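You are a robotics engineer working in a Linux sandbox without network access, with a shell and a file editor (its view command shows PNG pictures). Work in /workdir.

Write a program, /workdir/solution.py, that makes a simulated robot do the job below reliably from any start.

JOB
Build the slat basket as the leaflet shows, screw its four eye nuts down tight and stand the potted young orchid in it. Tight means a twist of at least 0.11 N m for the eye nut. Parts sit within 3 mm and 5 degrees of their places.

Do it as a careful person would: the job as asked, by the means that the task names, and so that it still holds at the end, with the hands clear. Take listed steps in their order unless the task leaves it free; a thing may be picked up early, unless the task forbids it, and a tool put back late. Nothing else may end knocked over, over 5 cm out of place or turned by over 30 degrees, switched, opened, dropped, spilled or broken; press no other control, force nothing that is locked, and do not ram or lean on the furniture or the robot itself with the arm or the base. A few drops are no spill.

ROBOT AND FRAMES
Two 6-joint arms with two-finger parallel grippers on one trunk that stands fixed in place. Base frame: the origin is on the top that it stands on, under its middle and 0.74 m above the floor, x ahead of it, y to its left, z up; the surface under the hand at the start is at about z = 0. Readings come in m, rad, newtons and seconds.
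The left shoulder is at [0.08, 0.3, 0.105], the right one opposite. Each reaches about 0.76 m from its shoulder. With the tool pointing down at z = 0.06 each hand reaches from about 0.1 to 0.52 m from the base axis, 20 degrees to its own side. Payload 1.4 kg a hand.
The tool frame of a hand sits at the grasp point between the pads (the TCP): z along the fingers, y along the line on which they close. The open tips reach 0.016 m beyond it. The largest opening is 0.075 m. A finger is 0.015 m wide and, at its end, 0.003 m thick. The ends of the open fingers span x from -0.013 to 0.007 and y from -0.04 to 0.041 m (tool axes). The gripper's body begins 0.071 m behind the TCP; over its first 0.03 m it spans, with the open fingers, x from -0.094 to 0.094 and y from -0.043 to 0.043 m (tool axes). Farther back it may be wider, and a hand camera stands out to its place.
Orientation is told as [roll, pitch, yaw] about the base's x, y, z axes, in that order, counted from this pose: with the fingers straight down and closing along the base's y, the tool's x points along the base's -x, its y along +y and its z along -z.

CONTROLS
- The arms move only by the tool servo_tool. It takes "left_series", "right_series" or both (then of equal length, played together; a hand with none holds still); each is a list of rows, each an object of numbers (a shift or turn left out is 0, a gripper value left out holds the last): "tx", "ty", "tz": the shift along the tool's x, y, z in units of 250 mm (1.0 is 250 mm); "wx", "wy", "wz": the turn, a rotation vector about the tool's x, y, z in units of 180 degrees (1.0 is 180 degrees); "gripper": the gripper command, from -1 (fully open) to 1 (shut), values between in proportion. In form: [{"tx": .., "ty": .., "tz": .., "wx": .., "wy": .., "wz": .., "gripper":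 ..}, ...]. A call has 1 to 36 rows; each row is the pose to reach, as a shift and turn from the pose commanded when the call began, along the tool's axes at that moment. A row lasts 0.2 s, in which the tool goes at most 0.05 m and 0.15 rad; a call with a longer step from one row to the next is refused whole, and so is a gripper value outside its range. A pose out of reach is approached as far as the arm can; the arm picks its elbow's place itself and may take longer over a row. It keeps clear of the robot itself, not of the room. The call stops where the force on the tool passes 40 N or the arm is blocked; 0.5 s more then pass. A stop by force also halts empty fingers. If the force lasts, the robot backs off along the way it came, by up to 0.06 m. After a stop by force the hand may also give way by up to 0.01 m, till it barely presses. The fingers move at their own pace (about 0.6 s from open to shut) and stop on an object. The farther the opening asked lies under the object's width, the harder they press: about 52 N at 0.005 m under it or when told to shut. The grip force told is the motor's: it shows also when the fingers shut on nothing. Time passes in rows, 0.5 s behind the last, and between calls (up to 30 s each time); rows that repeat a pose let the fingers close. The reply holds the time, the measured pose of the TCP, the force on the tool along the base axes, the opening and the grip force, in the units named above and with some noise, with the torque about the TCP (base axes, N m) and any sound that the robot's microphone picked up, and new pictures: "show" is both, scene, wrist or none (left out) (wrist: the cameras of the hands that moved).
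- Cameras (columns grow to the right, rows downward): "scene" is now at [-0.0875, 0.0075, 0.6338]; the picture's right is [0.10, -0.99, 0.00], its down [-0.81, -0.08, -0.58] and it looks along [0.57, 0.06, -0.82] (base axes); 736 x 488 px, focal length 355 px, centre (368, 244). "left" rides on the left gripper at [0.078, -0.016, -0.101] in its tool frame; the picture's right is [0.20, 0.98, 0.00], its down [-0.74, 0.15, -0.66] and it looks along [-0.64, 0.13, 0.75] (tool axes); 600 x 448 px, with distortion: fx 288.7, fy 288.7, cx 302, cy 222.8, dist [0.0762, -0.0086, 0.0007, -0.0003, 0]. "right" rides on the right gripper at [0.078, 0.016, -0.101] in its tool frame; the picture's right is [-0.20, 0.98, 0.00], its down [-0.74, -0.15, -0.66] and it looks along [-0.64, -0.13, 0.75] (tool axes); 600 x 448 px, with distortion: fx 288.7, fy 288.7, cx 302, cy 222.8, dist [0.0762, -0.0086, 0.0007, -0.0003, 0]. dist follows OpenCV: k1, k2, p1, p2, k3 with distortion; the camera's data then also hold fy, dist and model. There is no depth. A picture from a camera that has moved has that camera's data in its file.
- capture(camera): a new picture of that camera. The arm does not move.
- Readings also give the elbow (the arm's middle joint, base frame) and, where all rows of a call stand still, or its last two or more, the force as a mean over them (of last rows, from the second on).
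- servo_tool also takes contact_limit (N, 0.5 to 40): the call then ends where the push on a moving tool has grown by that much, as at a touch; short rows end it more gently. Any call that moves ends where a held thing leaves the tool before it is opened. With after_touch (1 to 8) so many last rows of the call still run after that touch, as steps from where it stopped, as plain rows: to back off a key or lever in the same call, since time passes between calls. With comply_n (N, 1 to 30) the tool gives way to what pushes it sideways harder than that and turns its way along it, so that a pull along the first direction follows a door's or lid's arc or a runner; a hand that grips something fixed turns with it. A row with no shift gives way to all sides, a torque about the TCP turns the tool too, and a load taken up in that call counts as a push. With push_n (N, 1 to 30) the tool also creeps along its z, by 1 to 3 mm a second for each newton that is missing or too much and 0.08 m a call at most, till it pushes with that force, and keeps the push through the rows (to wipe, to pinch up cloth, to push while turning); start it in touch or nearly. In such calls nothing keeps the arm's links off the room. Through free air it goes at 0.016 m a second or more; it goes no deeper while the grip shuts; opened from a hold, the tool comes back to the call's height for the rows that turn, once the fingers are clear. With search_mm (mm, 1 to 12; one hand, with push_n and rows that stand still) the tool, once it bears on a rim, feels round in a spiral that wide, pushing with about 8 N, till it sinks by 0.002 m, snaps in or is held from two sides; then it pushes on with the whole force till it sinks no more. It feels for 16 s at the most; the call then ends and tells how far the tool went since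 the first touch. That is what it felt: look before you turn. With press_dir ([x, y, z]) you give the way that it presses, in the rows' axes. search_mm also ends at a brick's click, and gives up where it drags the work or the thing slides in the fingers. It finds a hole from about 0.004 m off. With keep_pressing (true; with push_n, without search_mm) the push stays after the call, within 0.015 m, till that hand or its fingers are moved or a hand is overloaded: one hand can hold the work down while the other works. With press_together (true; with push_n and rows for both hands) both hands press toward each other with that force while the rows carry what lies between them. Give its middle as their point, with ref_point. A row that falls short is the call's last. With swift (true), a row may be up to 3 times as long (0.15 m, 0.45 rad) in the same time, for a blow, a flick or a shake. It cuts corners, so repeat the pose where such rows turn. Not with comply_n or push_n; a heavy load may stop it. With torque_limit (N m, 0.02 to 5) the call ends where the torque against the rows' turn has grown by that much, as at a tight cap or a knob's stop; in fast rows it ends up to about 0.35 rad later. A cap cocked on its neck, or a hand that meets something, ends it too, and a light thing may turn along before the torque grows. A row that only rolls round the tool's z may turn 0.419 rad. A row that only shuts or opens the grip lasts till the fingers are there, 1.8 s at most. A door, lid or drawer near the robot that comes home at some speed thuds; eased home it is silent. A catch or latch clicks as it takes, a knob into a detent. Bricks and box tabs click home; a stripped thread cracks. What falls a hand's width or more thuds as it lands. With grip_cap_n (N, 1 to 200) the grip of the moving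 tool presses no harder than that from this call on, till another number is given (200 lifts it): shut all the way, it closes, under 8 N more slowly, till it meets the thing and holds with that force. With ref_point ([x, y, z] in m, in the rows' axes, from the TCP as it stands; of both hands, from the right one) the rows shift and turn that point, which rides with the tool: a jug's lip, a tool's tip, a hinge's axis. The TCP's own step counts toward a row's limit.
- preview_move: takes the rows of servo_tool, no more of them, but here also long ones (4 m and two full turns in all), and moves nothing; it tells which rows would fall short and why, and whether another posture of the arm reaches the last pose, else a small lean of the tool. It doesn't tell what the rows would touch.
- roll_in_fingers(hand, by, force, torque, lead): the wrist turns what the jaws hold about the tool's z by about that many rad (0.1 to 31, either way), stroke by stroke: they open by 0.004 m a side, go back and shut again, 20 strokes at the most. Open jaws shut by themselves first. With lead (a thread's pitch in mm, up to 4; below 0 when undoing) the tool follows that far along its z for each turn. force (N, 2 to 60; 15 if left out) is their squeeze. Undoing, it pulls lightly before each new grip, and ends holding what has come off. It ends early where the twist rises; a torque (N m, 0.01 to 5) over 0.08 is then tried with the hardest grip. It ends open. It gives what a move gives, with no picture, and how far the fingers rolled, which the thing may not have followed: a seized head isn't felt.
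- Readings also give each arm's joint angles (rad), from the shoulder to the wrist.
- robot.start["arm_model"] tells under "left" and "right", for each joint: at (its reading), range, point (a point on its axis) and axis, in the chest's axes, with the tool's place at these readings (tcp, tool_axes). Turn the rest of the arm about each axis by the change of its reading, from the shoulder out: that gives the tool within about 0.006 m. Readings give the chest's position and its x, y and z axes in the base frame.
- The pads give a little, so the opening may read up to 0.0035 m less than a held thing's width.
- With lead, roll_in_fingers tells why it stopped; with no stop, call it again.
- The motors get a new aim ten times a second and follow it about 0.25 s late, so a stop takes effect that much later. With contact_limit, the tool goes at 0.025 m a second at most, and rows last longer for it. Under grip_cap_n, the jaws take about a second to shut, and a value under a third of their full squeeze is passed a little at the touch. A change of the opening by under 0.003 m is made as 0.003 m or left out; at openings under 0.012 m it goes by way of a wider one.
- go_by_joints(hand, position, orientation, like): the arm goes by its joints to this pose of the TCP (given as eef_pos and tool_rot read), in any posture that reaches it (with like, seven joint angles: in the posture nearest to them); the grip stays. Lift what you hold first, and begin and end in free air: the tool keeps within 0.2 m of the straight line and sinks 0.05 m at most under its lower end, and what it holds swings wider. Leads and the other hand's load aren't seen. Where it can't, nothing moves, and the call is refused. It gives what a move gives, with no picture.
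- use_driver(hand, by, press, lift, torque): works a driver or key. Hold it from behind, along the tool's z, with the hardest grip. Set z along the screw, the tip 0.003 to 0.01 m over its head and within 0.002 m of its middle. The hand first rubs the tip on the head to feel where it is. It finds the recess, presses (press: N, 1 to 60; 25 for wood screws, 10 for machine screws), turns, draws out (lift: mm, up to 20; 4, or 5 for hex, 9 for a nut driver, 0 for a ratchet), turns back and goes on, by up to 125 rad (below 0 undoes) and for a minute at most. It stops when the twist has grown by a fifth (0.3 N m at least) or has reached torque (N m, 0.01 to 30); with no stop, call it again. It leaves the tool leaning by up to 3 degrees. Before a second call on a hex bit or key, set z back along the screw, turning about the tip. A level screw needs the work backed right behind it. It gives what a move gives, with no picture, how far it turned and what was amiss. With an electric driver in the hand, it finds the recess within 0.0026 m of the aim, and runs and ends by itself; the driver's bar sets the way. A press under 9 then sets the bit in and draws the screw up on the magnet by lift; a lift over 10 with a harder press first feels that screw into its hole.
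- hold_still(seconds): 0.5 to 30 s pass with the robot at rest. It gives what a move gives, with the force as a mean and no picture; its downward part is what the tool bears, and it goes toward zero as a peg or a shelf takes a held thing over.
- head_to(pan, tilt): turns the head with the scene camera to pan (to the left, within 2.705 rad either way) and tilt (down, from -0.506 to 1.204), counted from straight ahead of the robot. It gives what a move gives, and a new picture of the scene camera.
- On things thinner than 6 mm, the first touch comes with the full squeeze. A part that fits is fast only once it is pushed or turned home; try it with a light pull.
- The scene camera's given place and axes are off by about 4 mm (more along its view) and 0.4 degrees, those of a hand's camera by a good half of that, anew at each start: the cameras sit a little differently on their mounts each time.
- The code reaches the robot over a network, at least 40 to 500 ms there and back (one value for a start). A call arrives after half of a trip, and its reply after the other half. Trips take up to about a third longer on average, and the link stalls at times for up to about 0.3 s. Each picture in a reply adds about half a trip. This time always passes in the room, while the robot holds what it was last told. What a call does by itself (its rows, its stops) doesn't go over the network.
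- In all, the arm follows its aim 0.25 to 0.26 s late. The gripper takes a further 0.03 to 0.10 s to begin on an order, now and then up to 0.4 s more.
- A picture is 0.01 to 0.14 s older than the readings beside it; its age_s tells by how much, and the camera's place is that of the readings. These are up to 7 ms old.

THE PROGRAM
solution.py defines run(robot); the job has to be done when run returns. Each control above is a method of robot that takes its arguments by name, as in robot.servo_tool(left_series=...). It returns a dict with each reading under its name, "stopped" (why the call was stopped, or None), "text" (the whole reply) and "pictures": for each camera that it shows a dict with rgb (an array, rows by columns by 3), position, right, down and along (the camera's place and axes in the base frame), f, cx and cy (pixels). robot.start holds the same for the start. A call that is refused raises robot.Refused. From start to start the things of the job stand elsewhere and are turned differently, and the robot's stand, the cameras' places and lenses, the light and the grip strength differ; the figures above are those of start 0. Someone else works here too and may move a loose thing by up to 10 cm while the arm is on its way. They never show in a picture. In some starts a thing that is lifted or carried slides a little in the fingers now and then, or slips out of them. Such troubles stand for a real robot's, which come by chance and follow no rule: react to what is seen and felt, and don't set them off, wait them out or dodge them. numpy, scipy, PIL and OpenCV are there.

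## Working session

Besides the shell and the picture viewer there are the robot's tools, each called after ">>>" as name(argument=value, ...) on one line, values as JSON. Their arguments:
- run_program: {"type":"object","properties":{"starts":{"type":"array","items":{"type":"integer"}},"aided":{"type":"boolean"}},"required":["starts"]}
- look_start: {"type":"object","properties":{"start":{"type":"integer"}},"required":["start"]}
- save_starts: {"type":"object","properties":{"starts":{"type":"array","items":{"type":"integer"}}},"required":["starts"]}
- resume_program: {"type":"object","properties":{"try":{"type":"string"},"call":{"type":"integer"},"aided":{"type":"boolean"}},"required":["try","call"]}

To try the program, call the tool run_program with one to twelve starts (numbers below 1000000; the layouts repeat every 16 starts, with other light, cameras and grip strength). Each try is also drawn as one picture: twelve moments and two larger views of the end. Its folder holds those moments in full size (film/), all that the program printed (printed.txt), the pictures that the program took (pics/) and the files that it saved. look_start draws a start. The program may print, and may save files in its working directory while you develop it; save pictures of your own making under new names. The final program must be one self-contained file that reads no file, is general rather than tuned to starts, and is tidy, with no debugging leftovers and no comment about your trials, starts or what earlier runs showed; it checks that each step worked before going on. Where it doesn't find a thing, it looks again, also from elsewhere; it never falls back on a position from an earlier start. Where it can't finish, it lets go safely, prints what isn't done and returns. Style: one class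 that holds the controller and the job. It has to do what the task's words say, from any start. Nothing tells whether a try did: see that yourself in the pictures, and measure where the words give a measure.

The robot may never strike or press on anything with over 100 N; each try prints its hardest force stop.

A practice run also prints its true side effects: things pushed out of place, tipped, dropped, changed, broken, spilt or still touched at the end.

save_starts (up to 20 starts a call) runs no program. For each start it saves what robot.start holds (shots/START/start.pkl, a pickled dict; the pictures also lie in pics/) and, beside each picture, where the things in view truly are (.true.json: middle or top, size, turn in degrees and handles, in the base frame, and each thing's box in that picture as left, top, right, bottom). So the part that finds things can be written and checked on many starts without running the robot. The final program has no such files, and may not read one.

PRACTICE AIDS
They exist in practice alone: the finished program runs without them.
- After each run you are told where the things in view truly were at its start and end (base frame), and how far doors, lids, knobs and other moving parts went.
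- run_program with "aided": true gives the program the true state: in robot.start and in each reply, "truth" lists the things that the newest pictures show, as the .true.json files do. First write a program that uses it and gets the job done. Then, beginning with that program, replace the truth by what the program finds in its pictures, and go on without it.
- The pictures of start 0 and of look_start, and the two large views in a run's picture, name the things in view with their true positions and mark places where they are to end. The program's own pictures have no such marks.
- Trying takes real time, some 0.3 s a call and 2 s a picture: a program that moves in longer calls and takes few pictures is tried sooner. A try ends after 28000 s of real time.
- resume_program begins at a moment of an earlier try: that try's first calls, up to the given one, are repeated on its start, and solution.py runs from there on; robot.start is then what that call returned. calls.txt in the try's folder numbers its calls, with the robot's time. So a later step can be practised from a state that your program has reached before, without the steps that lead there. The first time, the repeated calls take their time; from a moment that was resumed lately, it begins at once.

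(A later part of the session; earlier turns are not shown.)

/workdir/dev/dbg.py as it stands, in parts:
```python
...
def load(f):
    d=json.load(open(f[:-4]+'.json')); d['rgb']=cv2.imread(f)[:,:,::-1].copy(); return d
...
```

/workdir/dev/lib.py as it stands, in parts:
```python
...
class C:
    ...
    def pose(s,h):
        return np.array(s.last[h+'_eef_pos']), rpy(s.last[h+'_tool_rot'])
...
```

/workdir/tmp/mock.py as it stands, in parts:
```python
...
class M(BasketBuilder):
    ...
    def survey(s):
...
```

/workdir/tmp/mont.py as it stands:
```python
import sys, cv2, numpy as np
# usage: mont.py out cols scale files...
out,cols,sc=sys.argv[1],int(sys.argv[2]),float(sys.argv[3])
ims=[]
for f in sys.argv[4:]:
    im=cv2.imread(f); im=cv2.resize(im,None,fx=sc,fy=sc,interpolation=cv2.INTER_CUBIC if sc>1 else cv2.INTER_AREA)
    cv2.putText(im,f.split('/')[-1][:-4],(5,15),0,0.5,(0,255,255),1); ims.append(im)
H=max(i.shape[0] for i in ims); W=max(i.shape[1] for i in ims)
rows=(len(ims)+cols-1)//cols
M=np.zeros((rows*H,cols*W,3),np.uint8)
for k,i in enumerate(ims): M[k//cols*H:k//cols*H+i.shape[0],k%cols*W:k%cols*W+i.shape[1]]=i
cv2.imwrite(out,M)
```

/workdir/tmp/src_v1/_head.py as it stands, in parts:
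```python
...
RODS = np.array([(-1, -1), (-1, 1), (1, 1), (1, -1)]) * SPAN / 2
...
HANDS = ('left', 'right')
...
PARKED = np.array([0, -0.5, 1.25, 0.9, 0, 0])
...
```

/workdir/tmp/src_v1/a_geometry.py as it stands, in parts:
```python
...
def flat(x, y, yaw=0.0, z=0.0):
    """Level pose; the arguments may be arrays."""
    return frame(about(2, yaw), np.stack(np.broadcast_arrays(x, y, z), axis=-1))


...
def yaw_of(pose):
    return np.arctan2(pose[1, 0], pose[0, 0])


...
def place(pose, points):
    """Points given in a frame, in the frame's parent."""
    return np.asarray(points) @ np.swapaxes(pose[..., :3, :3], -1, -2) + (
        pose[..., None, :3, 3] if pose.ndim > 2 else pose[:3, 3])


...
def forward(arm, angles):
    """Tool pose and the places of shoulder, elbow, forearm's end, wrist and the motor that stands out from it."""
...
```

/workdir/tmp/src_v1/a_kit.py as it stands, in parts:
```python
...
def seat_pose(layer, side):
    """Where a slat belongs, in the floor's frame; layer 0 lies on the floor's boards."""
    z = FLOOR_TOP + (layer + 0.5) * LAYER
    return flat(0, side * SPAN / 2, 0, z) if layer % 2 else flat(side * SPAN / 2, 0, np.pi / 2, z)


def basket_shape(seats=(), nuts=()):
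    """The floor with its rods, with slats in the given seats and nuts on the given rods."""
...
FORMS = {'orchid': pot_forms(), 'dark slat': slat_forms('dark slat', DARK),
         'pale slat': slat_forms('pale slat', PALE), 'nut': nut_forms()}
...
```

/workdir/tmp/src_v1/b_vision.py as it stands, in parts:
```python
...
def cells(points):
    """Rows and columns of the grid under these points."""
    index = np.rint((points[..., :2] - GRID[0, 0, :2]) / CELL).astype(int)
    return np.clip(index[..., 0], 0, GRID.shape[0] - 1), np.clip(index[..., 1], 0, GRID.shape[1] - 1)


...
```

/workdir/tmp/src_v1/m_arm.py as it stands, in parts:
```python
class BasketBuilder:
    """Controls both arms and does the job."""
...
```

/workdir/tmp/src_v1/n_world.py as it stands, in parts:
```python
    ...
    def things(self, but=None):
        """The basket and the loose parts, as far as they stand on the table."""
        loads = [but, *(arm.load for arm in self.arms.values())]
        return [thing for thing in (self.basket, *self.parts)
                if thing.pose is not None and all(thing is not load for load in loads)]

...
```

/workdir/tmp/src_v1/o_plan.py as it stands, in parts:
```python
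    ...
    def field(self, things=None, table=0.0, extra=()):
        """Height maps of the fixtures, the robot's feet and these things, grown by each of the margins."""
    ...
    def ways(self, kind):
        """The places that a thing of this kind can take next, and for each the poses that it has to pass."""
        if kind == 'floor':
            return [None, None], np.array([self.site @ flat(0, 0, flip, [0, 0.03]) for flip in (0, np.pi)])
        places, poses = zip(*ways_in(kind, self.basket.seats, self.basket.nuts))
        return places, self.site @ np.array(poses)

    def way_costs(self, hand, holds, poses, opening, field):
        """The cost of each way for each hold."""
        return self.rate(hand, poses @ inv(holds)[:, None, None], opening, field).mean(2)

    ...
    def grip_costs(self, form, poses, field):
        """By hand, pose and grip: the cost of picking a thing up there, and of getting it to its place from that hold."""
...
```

View /workdir/runs/048_start104/film.png

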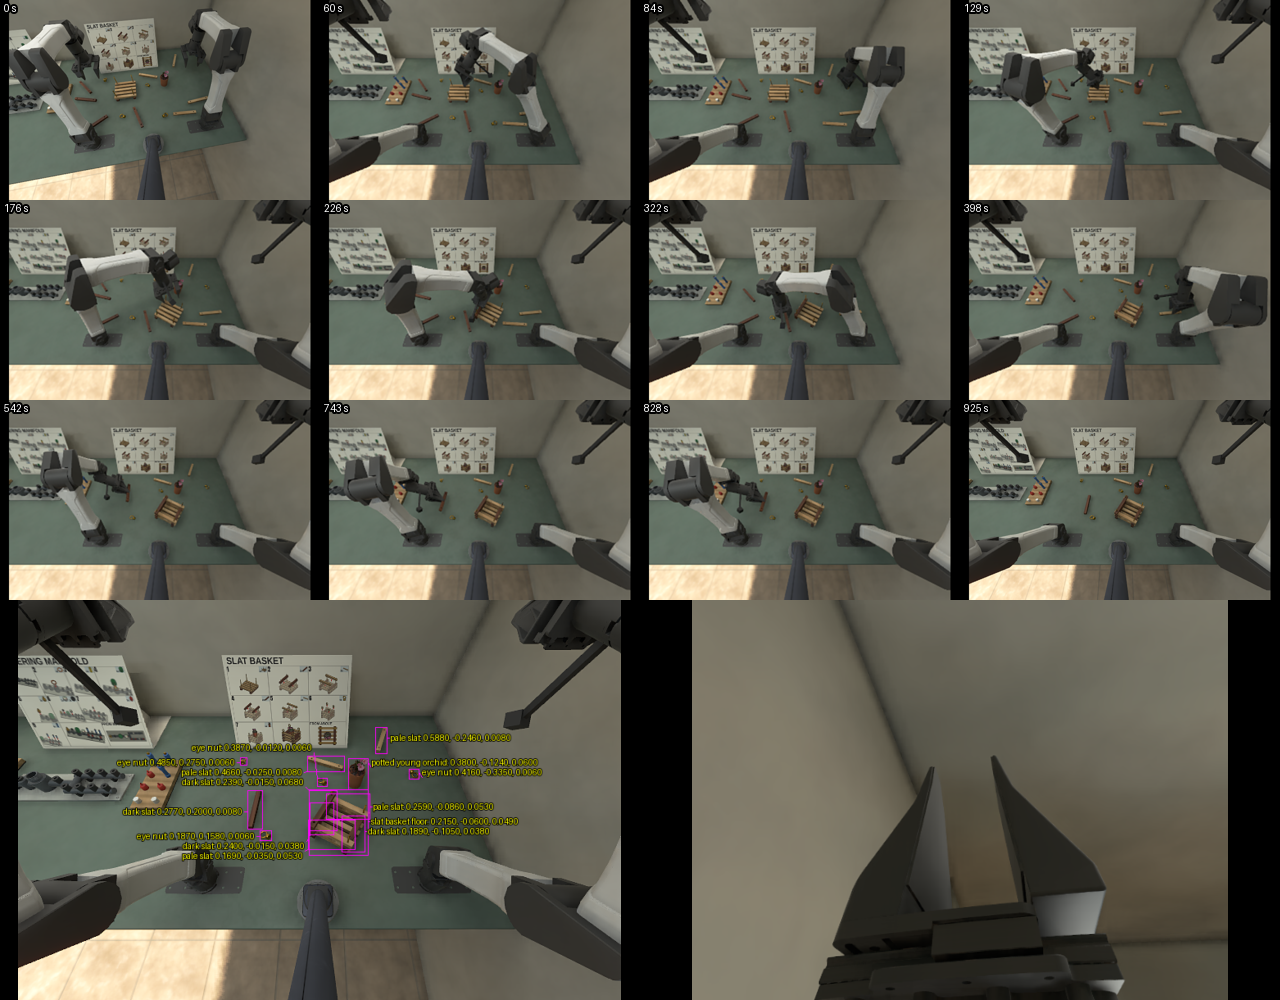

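View /workdir/runs/048_start102/film.png

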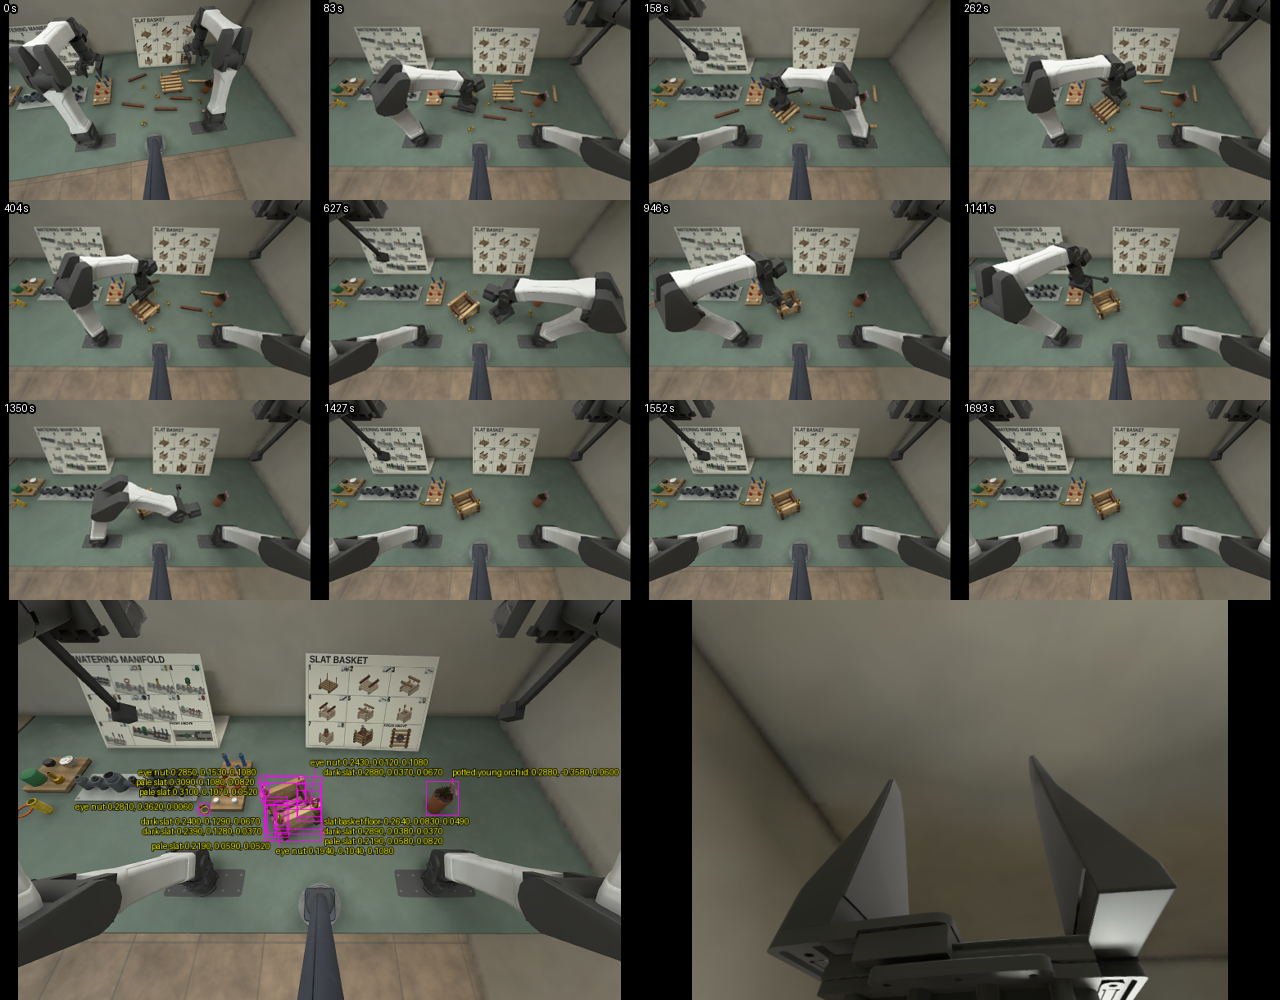

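```bash
cd /workdir && cat src/a_kit.py; sed -n 1,40p src/m_arm.py; ls runs/048_start104/pics | tail -150 | tr '\n' ' ' | cut -c1-1500; cat tmp/det.py | head -40
```

```text
# ---------------------------------------------------------------- the kit

def slat_shape(colour):
    holes = [(side * SPAN / 2, 0, face * LAYER / 2, 0.003, face, 0) for side in (-1, 1) for face in (-1, 1)]
    return solid([((0, 0, 0), (LENGTH / 2, WIDTH / 2, LAYER / 2), colour)], circles=holes)


def layer_colour(layer):
    return PALE if layer % 2 else DARK


def layer_kind(layer):
    return 'pale slat' if layer % 2 else 'dark slat'


def seat_pose(layer, side):
    """Where a slat belongs, in the floor's frame; layer 0 lies on the floor's boards."""
    z = FLOOR_TOP + (layer + 0.5) * LAYER
    return flat(0, side * SPAN / 2, 0, z) if layer % 2 else flat(side * SPAN / 2, 0, np.pi / 2, z)


def basket_shape(seats=(), nuts=()):
    """The floor with its rods, with slats in the given seats and nuts on the given rods."""
    half = np.array([LENGTH, WIDTH, LAYER]) / 2
    boxes = [((0, i * SPAN / 4, FLOOR_TOP - LAYER / 2), half, PALE) for i in range(-2, 3)]
    for layer, side in [(-2, -1), (-2, 1), *seats]:
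        boxes.append((seat_pose(layer, side)[:3, 3], half if layer % 2 else half[[1, 0, 2]], layer_colour(layer)))
    drums = [(x, y, FLOOR_TOP, ROD_TOP - 0.002, 0.0024, BRASS) for x, y in RODS]
    eye, top = EYE_RADIUS + EYE_WIRE, STACK_TOP + COLLAR_HEIGHT
    for x, y in RODS[list(nuts)]:
        drums += [(x, y, STACK_TOP, top, COLLAR / 2, BRASS), (x, y, top, STACK_TOP + EYE_HEIGHT + eye, eye, ANY)]
    return solid(boxes, drums)


def ways_in(kind, seats, nuts):
    """The ways in which the next part of a kind can go into a basket that has these seats and rods
    filled: for each the place it fills, and poses (in the floor's frame) that it has to pass."""
    if kind == 'orchid':
        return [(None, flat(0, 0, yaw, [FLOOR_TOP, 0.135])) for yaw in np.arange(0, 2 * np.pi, np.pi / 12)]
    if kind == 'nut':
        return [(rod, flat(*RODS[rod], yaw - np.linspace(0, np.pi + 0.4, 5), [ROD_TOP + 0.008] + 4 * [ROD_TOP]))
                for rod in range(4) if rod not in nuts for yaw in np.arange(0, 2 * np.pi, np.pi / 12)]
    empty = [seat for seat in itertools.product(range(4), (-1, 1)) if seat not in seats and layer_kind(seat[0]) == kind]
    return [(seat, flat(0, 0, 0, [0, ROD_TOP + 0.017 - seat_pose(*seat)[2, 3]]) @ seat_pose(*seat) @ flat(0, 0, flip))
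            for seat in empty if seat[0] == empty[0][0] for flip in (0, np.pi)]


def nut_shape():
    return solid(drums=[(0, 0, 0, COLLAR_HEIGHT, COLLAR / 2, BRASS)], hoops=[(EYE_HEIGHT, EYE_RADIUS, EYE_WIRE, BRASS)],
                 circles=[(0, 0, 0, COLLAR / 2, -1, 1), (0, 0, COLLAR_HEIGHT, COLLAR / 2, 1, 1), (0, 0, 0, 0.0037, -1, 0)])


def pot_shape():
    """A tapered pot, in slices, with a plant of no particular look on top."""
    cuts = np.linspace(0, POT_WALL, 11)
    wall = [(0, 0, low, high, POT_FOOT + 0.053 * (low + high) / 2, DARK) for low, high in zip(cuts, cuts[1:])]
    top = [(0, 0, POT_WALL, POT_HEIGHT, POT_RIM, DARK), (0, 0, POT_WALL, POT_HEIGHT + 0.0001, POT_MOUTH, ANY),
           (0, 0, POT_HEIGHT, ORCHID_HEIGHT, 0.018, ANY)]
    pot = solid(drums=wall + top, circles=[(0, 0, 0, POT_FOOT + 0.0002, -1, 1), (0, 0, POT_HEIGHT, POT_MOUTH, 1, 0)])
    pot.pieces = [*pot.pieces[:-1:5], pot.pieces[-1] * [1.8, 1.8, 1.04]]  # with room for its leaves and flowers
    return pot


def grips(at, yaws, tilts, leans=(0,), pad=lambda tilt: (0, 0, TIP), corner=0.0):
    """Tool poses that put a point of the pads at a point of a thing, each with how awkward it is.
    A tilt (degrees) is about the closing line and lowers the camera; a lean is about the tool's x.
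    With a corner, they keep the fingers' lowest corner at that point's height."""
    poses, costs = [], []
    for yaw, tilt, lean in itertools.product(np.radians(yaws), np.radians(tilts), np.radians(leans)):
        rotation = about(2, yaw) @ about(1, -tilt) @ about(0, lean) @ DOWN
        lift = corner * (abs(np.sin(tilt)) + 2.5 * abs(np.sin(lean)))
        poses.append(frame(rotation, at + lift * UP - rotation @ pad(tilt)))
        costs.append(0.3 * abs(tilt) + 3 * abs(lean))
    return np.array(poses), np.array(costs)


def joined(*grip_sets, extra=0):
    """Sets of grips as one, at an extra cost."""
    poses, costs = map(np.concatenate, zip(*grip_sets))
    return poses, costs + extra


def gripped(form, held):
    """How a thing sits in the tool's frame once the fingers have shut on it: midway between them,
    and square to them if it has flat faces."""
    rotation = held[:3, :3]
    if form.square:
        face = rotation[:, abs(rotation[1]).argmax()]
        rotation = turn(np.cross(face * np.sign(face[1]), EYE[1])) @ rotation
    return frame(rotation, place(held, form.middle) * [1, 0, 1] - rotation @ form.middle)


def make_form(kind, shape, rest, grip_sets, **traits):
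    """A way in which a part rests on the table. Its foot is the level frame under it; rest and
    grips are given in that frame. Only the first set of grips is fit for the part's next step."""
    poses, costs = joined(*grip_sets)
    traits = {'becomes': None, 'square': True, 'touch': False, 'middle': (0, 0, 0), 'squeeze': 200, 'berth': 0,
              'yaws': (0,), 'favour': 0, **traits}
    form = SimpleNamespace(kind=kind, shape=shape, rest=rest, grips=inv(rest) @ poses, costs=costs,
                           fit=np.arange(len(poses)) < len(grip_sets[0][0]), **traits)
    form.holds = np.array([gripped(form, inv(grip)) for grip in form.grips])
    return form


def slat_forms(kind, colour):
    """A slat with its holes upright, and one on its side, which is let go tipped past its corner."""
    def across(tilts, leans, along=0.0):
        return grips((along, 0, 0.0025), (0, 180), tilts, leans, corner=0.008)

    traits = dict(colour=colour, opening=0.036, width=WIDTH, hovers=(0.035,),
                  play=(0.002, 0.03, 0.01, 0.003, 0.001, 0.002), patch=(LENGTH / 2, WIDTH / 2), level=0.01)
    by_an_end = [joined(across((-25, 0, 20, 42), (0, -15, 15), side * along), extra=extra)
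                 for along, extra in ((0.042, 2), (0.057, 4)) for side in (-1, 1)]
    awkward = joined(across((-25, 30, 42), (0, -8, 8, -15, 15)), *by_an_end)
    level = make_form(kind, slat_shape(colour), flat(0, 0, 0, LAYER / 2),
                      [across((0, 10, 20), (0, -8, 8, -15, 15)), awkward], favour=0.3, **traits)
    tipped = frame(about(0, np.radians([35, 145])), (0, 0, 0.0115))
    on_side = make_form(kind, level.shape, frame(about(0, np.pi / 2), (0, 0, WIDTH / 2)),
                        [across((0, 10, 20), (0, -8, 8)), awkward], release=tipped, becomes=level, **traits)
    return [level, on_side]


def nut_forms():
    """A standing nut is gripped by the faces of its eye. One that lies, with its eye flat or on edge, is
    gripped with the hand tilted, so that it can be set down upright, or nearly so and left to settle."""
    def by_edges(yaws, tilts):
        return grips((0, -0.0042, 0.005), yaws, tilts, pad=lambda tilt: (0.005 * np.clip(tilt / 0.6, -1, 1), 0, 0.0135))

    def by_faces(rest, depth, yaws, tilts, leans=(0,)):
        return grips(place(rest, EYE_HEIGHT * UP), yaws, tilts, leans, lambda tilt: (0, 0, depth))

    traits = dict(colour=BRASS, middle=EYE_HEIGHT * UP, patch=(0.009, 0.009))
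    faces = dict(opening=0.03, width=2 * EYE_WIRE, hovers=(0.035,), level=0.015, **traits)
    rest = np.eye(4)
    standing = make_form('nut', nut_shape(), rest,
                         [by_faces(rest, 0.007, (0, 180), (0,)), by_faces(rest, 0.007, (0, 180), (-20, 20, 35)),
                          joined(by_faces(rest, 0.009, (0, 180), (-20, 0, 20, 35), (-15, 15)), extra=3)],
                         yaws=range(0, 180, 10), play=(0.003, 0.005, 0.006, 0.0015, 0.0012, 0.0015), **faces)
    rest, nearly = frame(about(0, np.radians(103)), (0, 0, 0.006)) @ flat(0, 0, 0, -0.0183), np.radians(17)
    lying = make_form('nut', standing.shape, rest,
                      [joined(by_edges((90,), (47,)), by_edges((-90,), (-33,))), by_edges((90, -90), (-30, -15, 0, 15, 30)),
                       joined(by_edges((60, 120, -60, -120), (-30, -15, 0, 15, 30, 45)), extra=1.5)],
                      opening=0.045, width=2 * (EYE_RADIUS + EYE_WIRE), hovers=(0.03,), yaws=range(0, 360, 10), level=0.007,
                      play=(0.02, 0.02, 0.02, 0.0015, 0.001, 0.0015), square=False, touch=True, favour=0.06,
                      becomes=standing, release=frame(about(0, [nearly]), (0, 0, COLLAR / 2 * np.sin(nearly))), **traits)
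    rest = frame(about(1, np.radians(77)), (0, 0, 0.0124)) @ flat(0, 0, 0, -0.0183)
    on_edge = make_form('nut', standing.shape, rest,
                        [joined(by_faces(rest, 0.01, (180,), (42,)), by_faces(rest, 0.01, (0,), (-27,))),
                         by_faces(rest, 0.01, (0, 180), (-15, 0, 15, 30)),
                         joined(by_faces(rest, 0.01, (0, 180), (-15, 0, 15, 30), (-15, 15)), extra=3)],
                        yaws=range(0, 360, 10), play=(0.003, 0.02, 0.006, 0.0015, 0.0012, 0.0015), becomes=standing,
                        release=np.eye(4)[None], **faces)
    return [standing, lying, on_edge]


def pot_forms():
    """A standing pot, and one that has fallen over, which is gripped aslant so that it can be stood up."""
    def by_rim(rest, yaws, tilts):
        return grips(place(rest, rim), yaws, tilts, pad=lambda tilt: (-0.003, 0, 0.003))

    rim = (POT_WALL + POT_HEIGHT) / 2 * UP
    traits = dict(colour=DARK, opening=WIDEST, width=2 * POT_RIM, square=False, level=0.03, middle=rim,
                  patch=(0.016, 0.016), squeeze=30, berth=0.17)
    rest, yaws = np.eye(4), range(0, 360, 15)
    standing = make_form('orchid', pot_shape(), rest, [by_rim(rest, yaws, (18, 28)), by_rim(rest, yaws, (-15, 0, 40))],
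                         hovers=(0.08, 0.03), play=(0.015, 0.03, 0.001, 0.003, 0.001, 0.002), favour=0.1, **traits)
    rest = frame(about(1, np.radians(85.4)), (0, 0, 0.025)) @ flat(0, 0, np.pi / 8, -0.038)
    lying = make_form('orchid', standing.shape, rest,
                      [joined(by_rim(rest, (180,), (30, 42)), by_rim(rest, (0,), (-30,))), by_rim(rest, (0, 180), (-15, 0, 15, 30)),
                       joined(by_rim(rest, (-20, 20, 160, 200), (-15, 0, 15, 30)), extra=2)],
                      hovers=(0.06,), play=(0.02, 0.08, 0.02, 0.003, 0.001, 0.003), yaws=range(0, 360, 20),
                      becomes=standing, release=np.eye(4)[None], **traits)
    return [standing, lying]


FORMS = {'orchid': pot_forms(), 'dark slat': slat_forms('dark slat', DARK),
         'pale slat': slat_forms('pale slat', PALE), 'nut': nut_forms()}
COUNTS = {'orchid': 1, 'dark slat': 4, 'pale slat': 4, 'nut': 4}
BUILT = basket_shape(list(itertools.product(range(4), (-1, 1))), range(4))
FLOOR = make_form('floor', basket_shape(), np.eye(4), [grips((0, 0, 0.019), (0, 180), (0, 10, 20, 30), (0, -6, 6), corner=0.008)],
                  colour=PALE, opening=0.022, width=WIDTH, hovers=(0.09, 0.022), level=FLOOR_TOP,
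                  middle=(0, 0, 0.0225), play=(0.01, 0.03, 0.005, 0.003, 0.001, 0.002), patch=(LENGTH / 2, LENGTH / 2))
class BasketBuilder:
    """Controls both arms and does the job."""

    def __init__(self, robot):
        self.robot = robot
        self.reply = robot.start
        self.arms = {hand: arm_geometry(robot.start, hand) for hand in HANDS}
        for hand, arm in self.arms.items():
            arm.shift, arm.errors, arm.doubt = np.zeros(3), np.zeros(len(ERROR_SIZES)), np.diag(ERROR_SIZES ** 2)
            arm.aim = self.read_pose(hand)
            arm.mount = inv(arm.aim) @ picture_pose(robot.start['pictures'][hand])
            arm.sightings, arm.stands, arm.shunned, arm.calibrated = [], [], [], False
            arm.load, arm.parked, arm.rests = None, False, 1
        self.basket = SimpleNamespace(form=FLOOR, shape=FLOOR.shape, pose=None, seats=[], nuts=[], loose=False)
        self.parts, self.dismissed, self.unused, self.idle = [], [], dict(COUNTS), 0
        self.fixtures, self.chosen_site, self.sited = np.zeros(GRID.shape[:2], np.float32), None, False

    @property
    def site(self):
        """Where the basket is built."""
        return self.basket.pose if self.sited else self.chosen_site

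    # ------------------------------------------------------------ readings and calibration

    def call(self, control, **arguments):
        self.reply = {**self.reply, 'pictures': {}, **getattr(self.robot, control)(**arguments)}
        return self.reply

    def read_pose(self, hand):
        rotation = Rotation.from_euler('xyz', self.reply[hand + '_tool_rot']).as_matrix() @ DOWN
        return frame(rotation, self.reply[hand + '_eef_pos'] + self.arms[hand].shift)

    def angles(self, hand):
        arm = self.arms[hand]
        return true_angles(arm, inverse(arm, self.read_pose(hand))[0], arm.errors)

    def tool(self, hand):
        """Where the tool is, as far as the calibration tells."""
        return forward(self.arms[hand], self.angles(hand))[0]

185_left.json 185_left.png 186_left.json 186_left.png 188_left.json 188_left.png 189_left.json 189_left.png 193_left.json 193_left.png 196_left.json 196_left.png 202_scene.json 202_scene.png 204_left.json 204_left.png 208_left.json 208_left.png 209_left.json 209_left.png 210_left.json 210_left.png 211_left.json 211_left.png 216_left.json 216_left.png 220_left.json 220_left.png 224_left.json 224_left.png 225_left.json 225_left.png 231_left.json 231_left.png 233_left.json 233_left.png 237_left.json 237_left.png 238_left.json 238_left.png 245_left.json 245_left.png 247_left.json 247_left.png 251_left.json 251_left.png 252_left.json 252_left.png 258_left.json 258_left.png 260_left.json 260_left.png 264_left.json 264_left.png 265_left.json 265_left.png 271_left.json 271_left.png 273_left.json 273_left.png 274_left.json 274_left.png 278_left.json 278_left.png 279_left.json 279_left.png 284_left.json 284_left.png 287_left.json 287_left.png 288_left.json 288_left.png 292_left.json 292_left.png 293_left.json 293_left.png 298_left.json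 298_left.png 300_left.json 300_left.png 301_left.json 301_left.png 306_left.json 306_left.png 307_left.json 307_left.png 312_left.json 312_left.png 314_left.json 314_left.png 315_left.json 315_left.png 320_left.json 320_left.png 321_left.json 321_left.png 327_left.json 327_left.png 329_left.json 329_left.png 333_left.json 333_left.png 334_left.json 334_left.png 339_left.json 339_left.png 342_left.json 342_left.png 343_left.json 343_left.png 347_left.json
import sys; sys.path.insert(0,'/workdir/dev')
from exp import *
import glob
class Fake:
    def __init__(s,d,n):
        s.start=pickle.load(open('/workdir/shots/%d/start.pkl'%n,'rb')); s.log=readlog(d+'/log.pkl')
def truth(n):
    out={}
    for k in range(n%16,56,16):
        for c in('scene','left','right'):
            for t in json.load(open('/workdir/shots/%d/pics/000_%s.true.json'%(k,c)))['things']: out[(t['name'],round(t['centre'][0],2),round(t['centre'][1],2))]=t
    return list(out.values())
def setup(n):
    d=glob.glob('/workdir/runs/02[567]_start%d'%n)[0]; r=Fake(d,n); s=BasketBuilder(r); s.reply=r.log[2][3]
    p=s.reply['pictures']['scene']; v=make_view(p,picture_pose(p)); s.hide_robot(v)
    T=truth(n); T+=[t for t in s.reply['truth'] if not any(u['name']==t['name'] and norm(np.subtract(u['centre'],t['centre']))<0.005 for u in T)]
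    return s,v,T
if __name__=='__main__':
  ims=[]
  for n in map(int,sys.argv[1:]):
    s,v,T=setup(n); t0=time.time(); doubt=spread(0.007,0.007,0.004,0.004); op=v.open.copy()
    s.basket.pose=s.find_basket(v,doubt); t1=time.time(); s.find_parts(v,doubt); t2=time.time()
    s.fixtures=fixtures(v)
    line=[]
    for th in [s.basket]+s.parts:
        key={'floor':'floor','nut':'eye nut'}.get(th.form.kind,th.form.kind); c=place(th.pose,[0,0,0.0183 if 'nut' in key else 0])
        t=min([t for t in T if key in t['name']],key=lambda t:norm(c[:2]-t['centre'][:2])); e=norm(c[:2]-t['centre'][:2])*1000
        dy=np.degrees(wrap(yaw_of(th.pose)-np.radians(t['yaw']),th.form.period)) if th.form.period else 0
        odd=key!='floor' and FORMS[th.form.kind].index(th.form)!=(1 if 'nut' in key else 0) if key not in('floor',) and len(FORMS[th.form.kind])>1 and 0 else (key!='floor' and th.form is not FORMS[th.form.kind][1 if 'nut' in key else 0])
        line.append('%s%s %.0f/%.0f/%.2f'%('!' if e>15 or abs(dy)>12 or odd else '',key[0] if key!='eye nut' else 'n',e,dy,getattr(th,'merit',0)))
    print(n,'t %.1f %.1f'%(t1-t0,t2-t1),'missing',[s.missing(k) for k in COUNTS],' | '.join(line))
    v.open=op; ims.append(draw(v,s.others(),scale=1))
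    ims.append(cv2.resize(cv2.applyColorMap((np.clip(s.fixtures/0.2,0,1)*255).astype(np.uint8)[::-1,::-1],cv2.COLORMAP_JET),(736,488)))
  grid(ims[:8],2)
```

```bash
cd /workdir/dev && cat > ../tmp/st.py <<'E'
import sys; sys.path.insert(0,'/workdir/tmp')
from mock import *
np.set_printoptions(precision=3,suppress=True,linewidth=170)
def state(layout,picf,basket,seats,nuts,unused):
    s=M(layout); s.pic=load(picf)
    for h in HANDS:
        s.cmd[h]=s.arms[h].aim=forward(s.arms[h],PARKED)[0]; s.arms[h].parked=True; s.arms[h].calibrated=True
    s.basket.pose=flat(*basket[:2],np.radians(basket[2])); s.basket.seats=seats; s.basket.nuts=nuts; s.sited=True
    s.basket.shape=basket_shape(seats,nuts); s.unused=unused
    s.search=lambda v:None
    BasketBuilder.survey(s)
    return s
E
cat > ../tmp/s104.py <<'E'
from st import *
for yaw in (-119,61):
  for side in (1,-1):
    P=flat(0.215,-0.06,np.radians(yaw))@seat_pose(2,side)
    if norm(P[:2,3]-(0.239,-0.015))<0.01: Y,S=yaw,side
print(Y,S)
s=state(8,'/workdir/runs/048_start104/pics/202_scene.png',(0.215,-0.06,Y),[(0,1),(0,-1),(1,1),(1,-1),(2,S)],[],{'orchid':1,'dark slat':1,'pale slat':2,'nut':4})
print(s.basket.pose[:2,3],np.degrees(yaw_of(s.basket.pose)),[(p.form.kind,p.pose[:2,3]) for p in s.parts])
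form=FORMS['dark slat'][0]
beside=s.field([p for p in s.parts if p.form is not form])
places,poses=s.ways('dark slat'); print(places,poses[:,:,:3,3])
for h in HANDS:
    print(h); print(s.way_costs(h,form.holds[form.fit],poses,form.width+0.012,beside).T.round(1))
    print(s.way_costs(h,form.holds[form.fit],poses,form.width+0.012,None).T.round(1))
E
cd ../tmp && python3 s104.py; python3 mont.py a.png 4 0.6 ../runs/048_start104/pics/{18[5689],19[36]}_left.png ../runs/048_start104/pics/202_scene.png
```

```text
61 1
[ 0.217 -0.055] 60.327860082774905 [('orchid', array([ 0.384, -0.12 ])), ('dark slat', array([0.35 , 0.338])), ('pale slat', array([ 0.588, -0.24 ])), ('pale slat', array([ 0.467, -0.02 ])), ('nut', array([0.471, 0.277])), ('nut', array([ 0.43 , -0.321])), ('nut', array([0.181, 0.149])), ('nut', array([ 0.376, -0.015]))]
((2, -1), (2, -1)) [[[ 0.191 -0.1    0.068]
  [ 0.191 -0.1    0.114]]

 [[ 0.191 -0.1    0.068]
  [ 0.191 -0.1    0.114]]]
left
[[ inf  inf  inf  inf  inf  inf  inf  inf  inf  inf  inf  inf  inf  inf  inf  inf  inf  inf  inf  inf  0.8  0.5  0.5  0.5  0.5 34.4 33.8 33.8 16.5 16.5]
 [ inf  inf  inf  inf  inf  0.8  0.5  0.5  0.5  0.5 34.4 33.8 33.8 16.5 16.5  inf  inf  inf  inf  inf  inf  inf  inf  inf  inf  inf  inf  inf  inf  inf]]
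[[inf inf inf inf inf inf inf inf inf inf inf inf inf inf inf inf inf inf inf inf 0.4 0.5 0.5 0.5 0.5 0.2 0.2 0.2 0.2 0.2]
 [inf inf inf inf inf 0.4 0.5 0.5 0.5 0.5 0.2 0.2 0.2 0.2 0.2 inf inf inf inf inf inf inf inf inf inf inf inf inf inf inf]]
right
[[ 0.3  0.3  0.3  0.3  0.3  0.3  0.3  0.3  0.4  0.4  0.4  0.5  0.5  0.5  0.5  0.3  0.3  0.3  0.3  0.3  0.7  0.3  0.3  0.3  0.3 34.5 34.  34.  16.7 16.7]
 [ 0.3  0.3  0.3  0.3  0.3  0.7  0.3  0.3  0.3  0.3 34.5 34.  34.  16.7 16.7  0.3  0.3  0.3  0.3  0.3  0.3  0.3  0.3  0.4  0.4  0.4  0.5  0.5  0.5  0.5]]
[[0.3 0.3 0.3 0.3 0.3 0.3 0.3 0.3 0.4 0.4 0.4 0.5 0.5 0.5 0.5 0.3 0.3 0.3 0.3 0.3 0.3 0.3 0.3 0.3 0.3 0.3 0.4 0.4 0.4 0.4]
 [0.3 0.3 0.3 0.3 0.3 0.3 0.3 0.3 0.3 0.3 0.3 0.4 0.4 0.4 0.4 0.3 0.3 0.3 0.3 0.3 0.3 0.3 0.3 0.4 0.4 0.4 0.5 0.5 0.5 0.5]]
```

View /workdir/tmp/a.png

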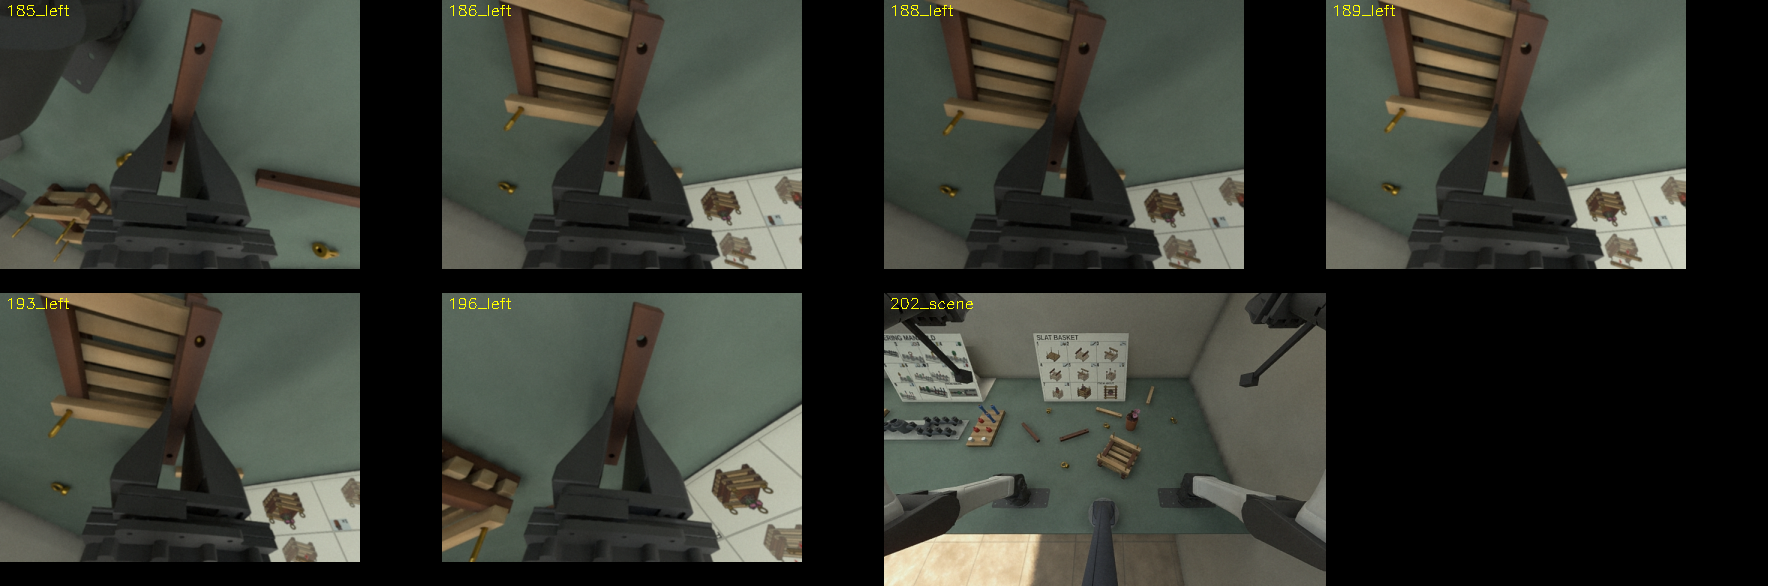

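```bash
cd /workdir/tmp && ls ../runs/048_start102/pics/*.png | tail -42 | xargs -n1 basename | tr '\n' ' '; cat > s102.py <<'E'
from st import *
import itertools
f=sorted(glob.glob('/workdir/runs/048_start102/pics/*_scene.png'))[-1]
seats=list(itertools.product(range(4),(-1,1)))
P=flat(0.264,0.083,np.radians(-62)); nuts=[i for i in range(4) if norm(place(P,[*RODS[i],0])[:2]-(0.334,0.062))>0.02]
s=state(6,f,(0.264,0.083,-62),seats,nuts,{'orchid':1,'dark slat':0,'pale slat':0,'nut':1})
print(s.basket.pose[:2,3],np.degrees(yaw_of(s.basket.pose)),[(p.form.kind,[f is p.form for f in FORMS[p.form.kind]],p.pose[:3,3],p.merit) for p in s.parts])
if __name__=='__main__':
  F=s.fixtures
  i,j=cells(np.array([0.281,0.362,0]))
  print((F[i+16:i-8:-1,j+14:j-14:-1]*100).round().astype(int))
  for p in s.parts:
    if p.form.kind=='nut': print(s.grip_costs(p.form,p.pose[None],s.field(s.things(but=p)))[:,0].round(0))
E
python3 s102.py; python3 - <<'E'
import cv2,glob
f=sorted(glob.glob('/workdir/runs/048_start102/pics/*_scene.png'))[-1]
im=cv2.imread(f); cv2.imwrite('/workdir/tmp/a.png',cv2.resize(im[170:310,140:340],None,fx=6,fy=6,interpolation=cv2.INTER_CUBIC))
E
```

```text
576_left.png 577_left.png 580_scene.png 581_scene.png 582_scene.png 583_left.png 584_left.png 586_right.png 587_right.png 588_right.png 590_left.png 592_scene.png 593_left.png 595_left.png 597_left.png 599_scene.png 600_left.png 602_scene.png 603_left.png 604_left.png 606_right.png 607_right.png 609_scene.png 610_left.png 612_left.png 614_scene.png 615_left.png 617_scene.png 618_left.png 619_left.png 621_right.png 622_right.png 623_right.png 625_left.png 626_left.png 627_left.png 629_left.png 631_scene.png 632_left.png 633_left.png 635_right.png 637_right.png [0.26  0.083] -61.4717494102791 [('orchid', [True, False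], array([ 0.285, -0.36 ,  0.   ]), np.float64(1.8755234206632947)), ('nut', [False, True, False], array([0.289, 0.376, 0.01 ]), np.float32(1.6342164))]
[[5 6 7 6 5 4 0 0 0 0 0 0 0 0 0 0 0 1 1 2 3 4 4 5 6 7 7 8]
 [2 2 7 6 5 4 0 0 0 0 0 0 0 0 0 0 0 1 2 2 3 4 5 5 6 7 7 8]
 [2 2 7 6 5 4 0 0 0 0 0 0 0 0 0 0 0 1 2 2 3 4 4 5 6 7 7 8]
 [2 2 3 3 5 4 0 0 0 0 0 0 0 0 0 0 0 1 1 2 3 4 4 5 6 7 7 8]
 [2 2 3 3 4 4 0 0 0 0 0 0 0 0 0 0 0 1 2 2 3 4 5 5 6 7 7 8]
 [2 3 3 3 4 4 0 0 0 0 0 0 0 0 0 0 0 1 1 2 3 4 4 5 6 7 7 8]
 [3 3 3 3 4 4 0 0 0 0 0 0 0 0 0 0 0 1 1 2 3 4 4 5 6 6 7 8]
 [4 4 4 4 0 0 0 0 0 0 0 0 0 0 0 0 0 1 2 2 3 4 4 5 6 7 7 8]
 [0 0 0 0 0 0 0 0 0 0 0 0 0 0 0 0 0 1 1 2 3 4 4 5 6 7 7 8]
 [0 0 0 0 0 0 0 0 0 0 0 0 0 0 0 0 0 1 2 2 3 4 4 5 6 6 7 8]
 [0 0 0 0 0 0 0 0 0 0 0 0 0 0 0 0 0 1 2 2 3 4 4 5 6 7 7 8]
 [0 0 0 0 0 0 0 0 0 0 0 0 0 0 0 0 0 1 1 2 3 4 4 5 6 6 7 8]
 [0 0 0 0 0 0 0 0 0 0 0 0 0 0 0 0 0 1 2 2 3 4 4 5 6 7 7 8]
 [0 0 0 0 0 0 0 0 0 0 0 0 0 0 0 0 0 0 1 2 3 4 4 5 6 7 7 8]
 [0 0 0 0 0 0 0 0 0 0 0 0 0 0 0 0 0 0 0 2 3 4 5 5 6 6 7 7]
 [0 0 0 0 0 0 0 0 0 0 0 0 0 0 0 0 0 0 0 0 3 4 4 5 6 6 6 6]
 [0 0 0 0 0 0 0 0 0 0 0 0 0 0 0 0 0 0 0 0 3 4 4 5 5 5 5 5]
 [0 0 0 0 0 0 0 0 0 0 0 0 0 0 0 0 0 0 0 0 0 0 4 4 4 4 4 4]
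 [0 0 0 0 0 0 0 0 0 0 0 0 0 0 0 0 0 0 0 0 0 0 0 0 0 0 0 0]
 [0 0 0 0 0 0 0 0 0 0 0 0 0 0 0 0 0 0 0 0 0 0 0 0 0 0 0 0]
 [0 0 0 0 0 0 0 0 0 0 0 0 0 0 0 0 0 0 0 0 0 0 0 0 0 0 0 0]
 [0 0 0 0 0 0 0 0 0 0 0 0 0 0 0 0 0 0 0 0 0 0 0 0 0 0 0 0]
 [0 0 0 0 0 0 0 0 0 0 0 0 0 0 0 0 0 0 0 0 0 0 0 0 0 0 0 0]
 [0 0 0 0 0 0 0 0 0 0 0 0 0 0 0 0 0 0 0 0 0 0 0 0 0 0 0 0]]
[[84. inf 81. 81. 80. 81. 85. inf inf inf inf inf 83. 82. 82. 83. 88. 94. 82. 82. 85. 91. 92. 93. 85. 84. 83. inf inf inf inf inf inf inf inf inf]
 [inf inf inf inf inf inf inf inf inf inf inf inf inf inf inf inf inf inf inf inf inf inf inf inf inf inf inf inf inf inf inf inf inf inf inf inf]]
```

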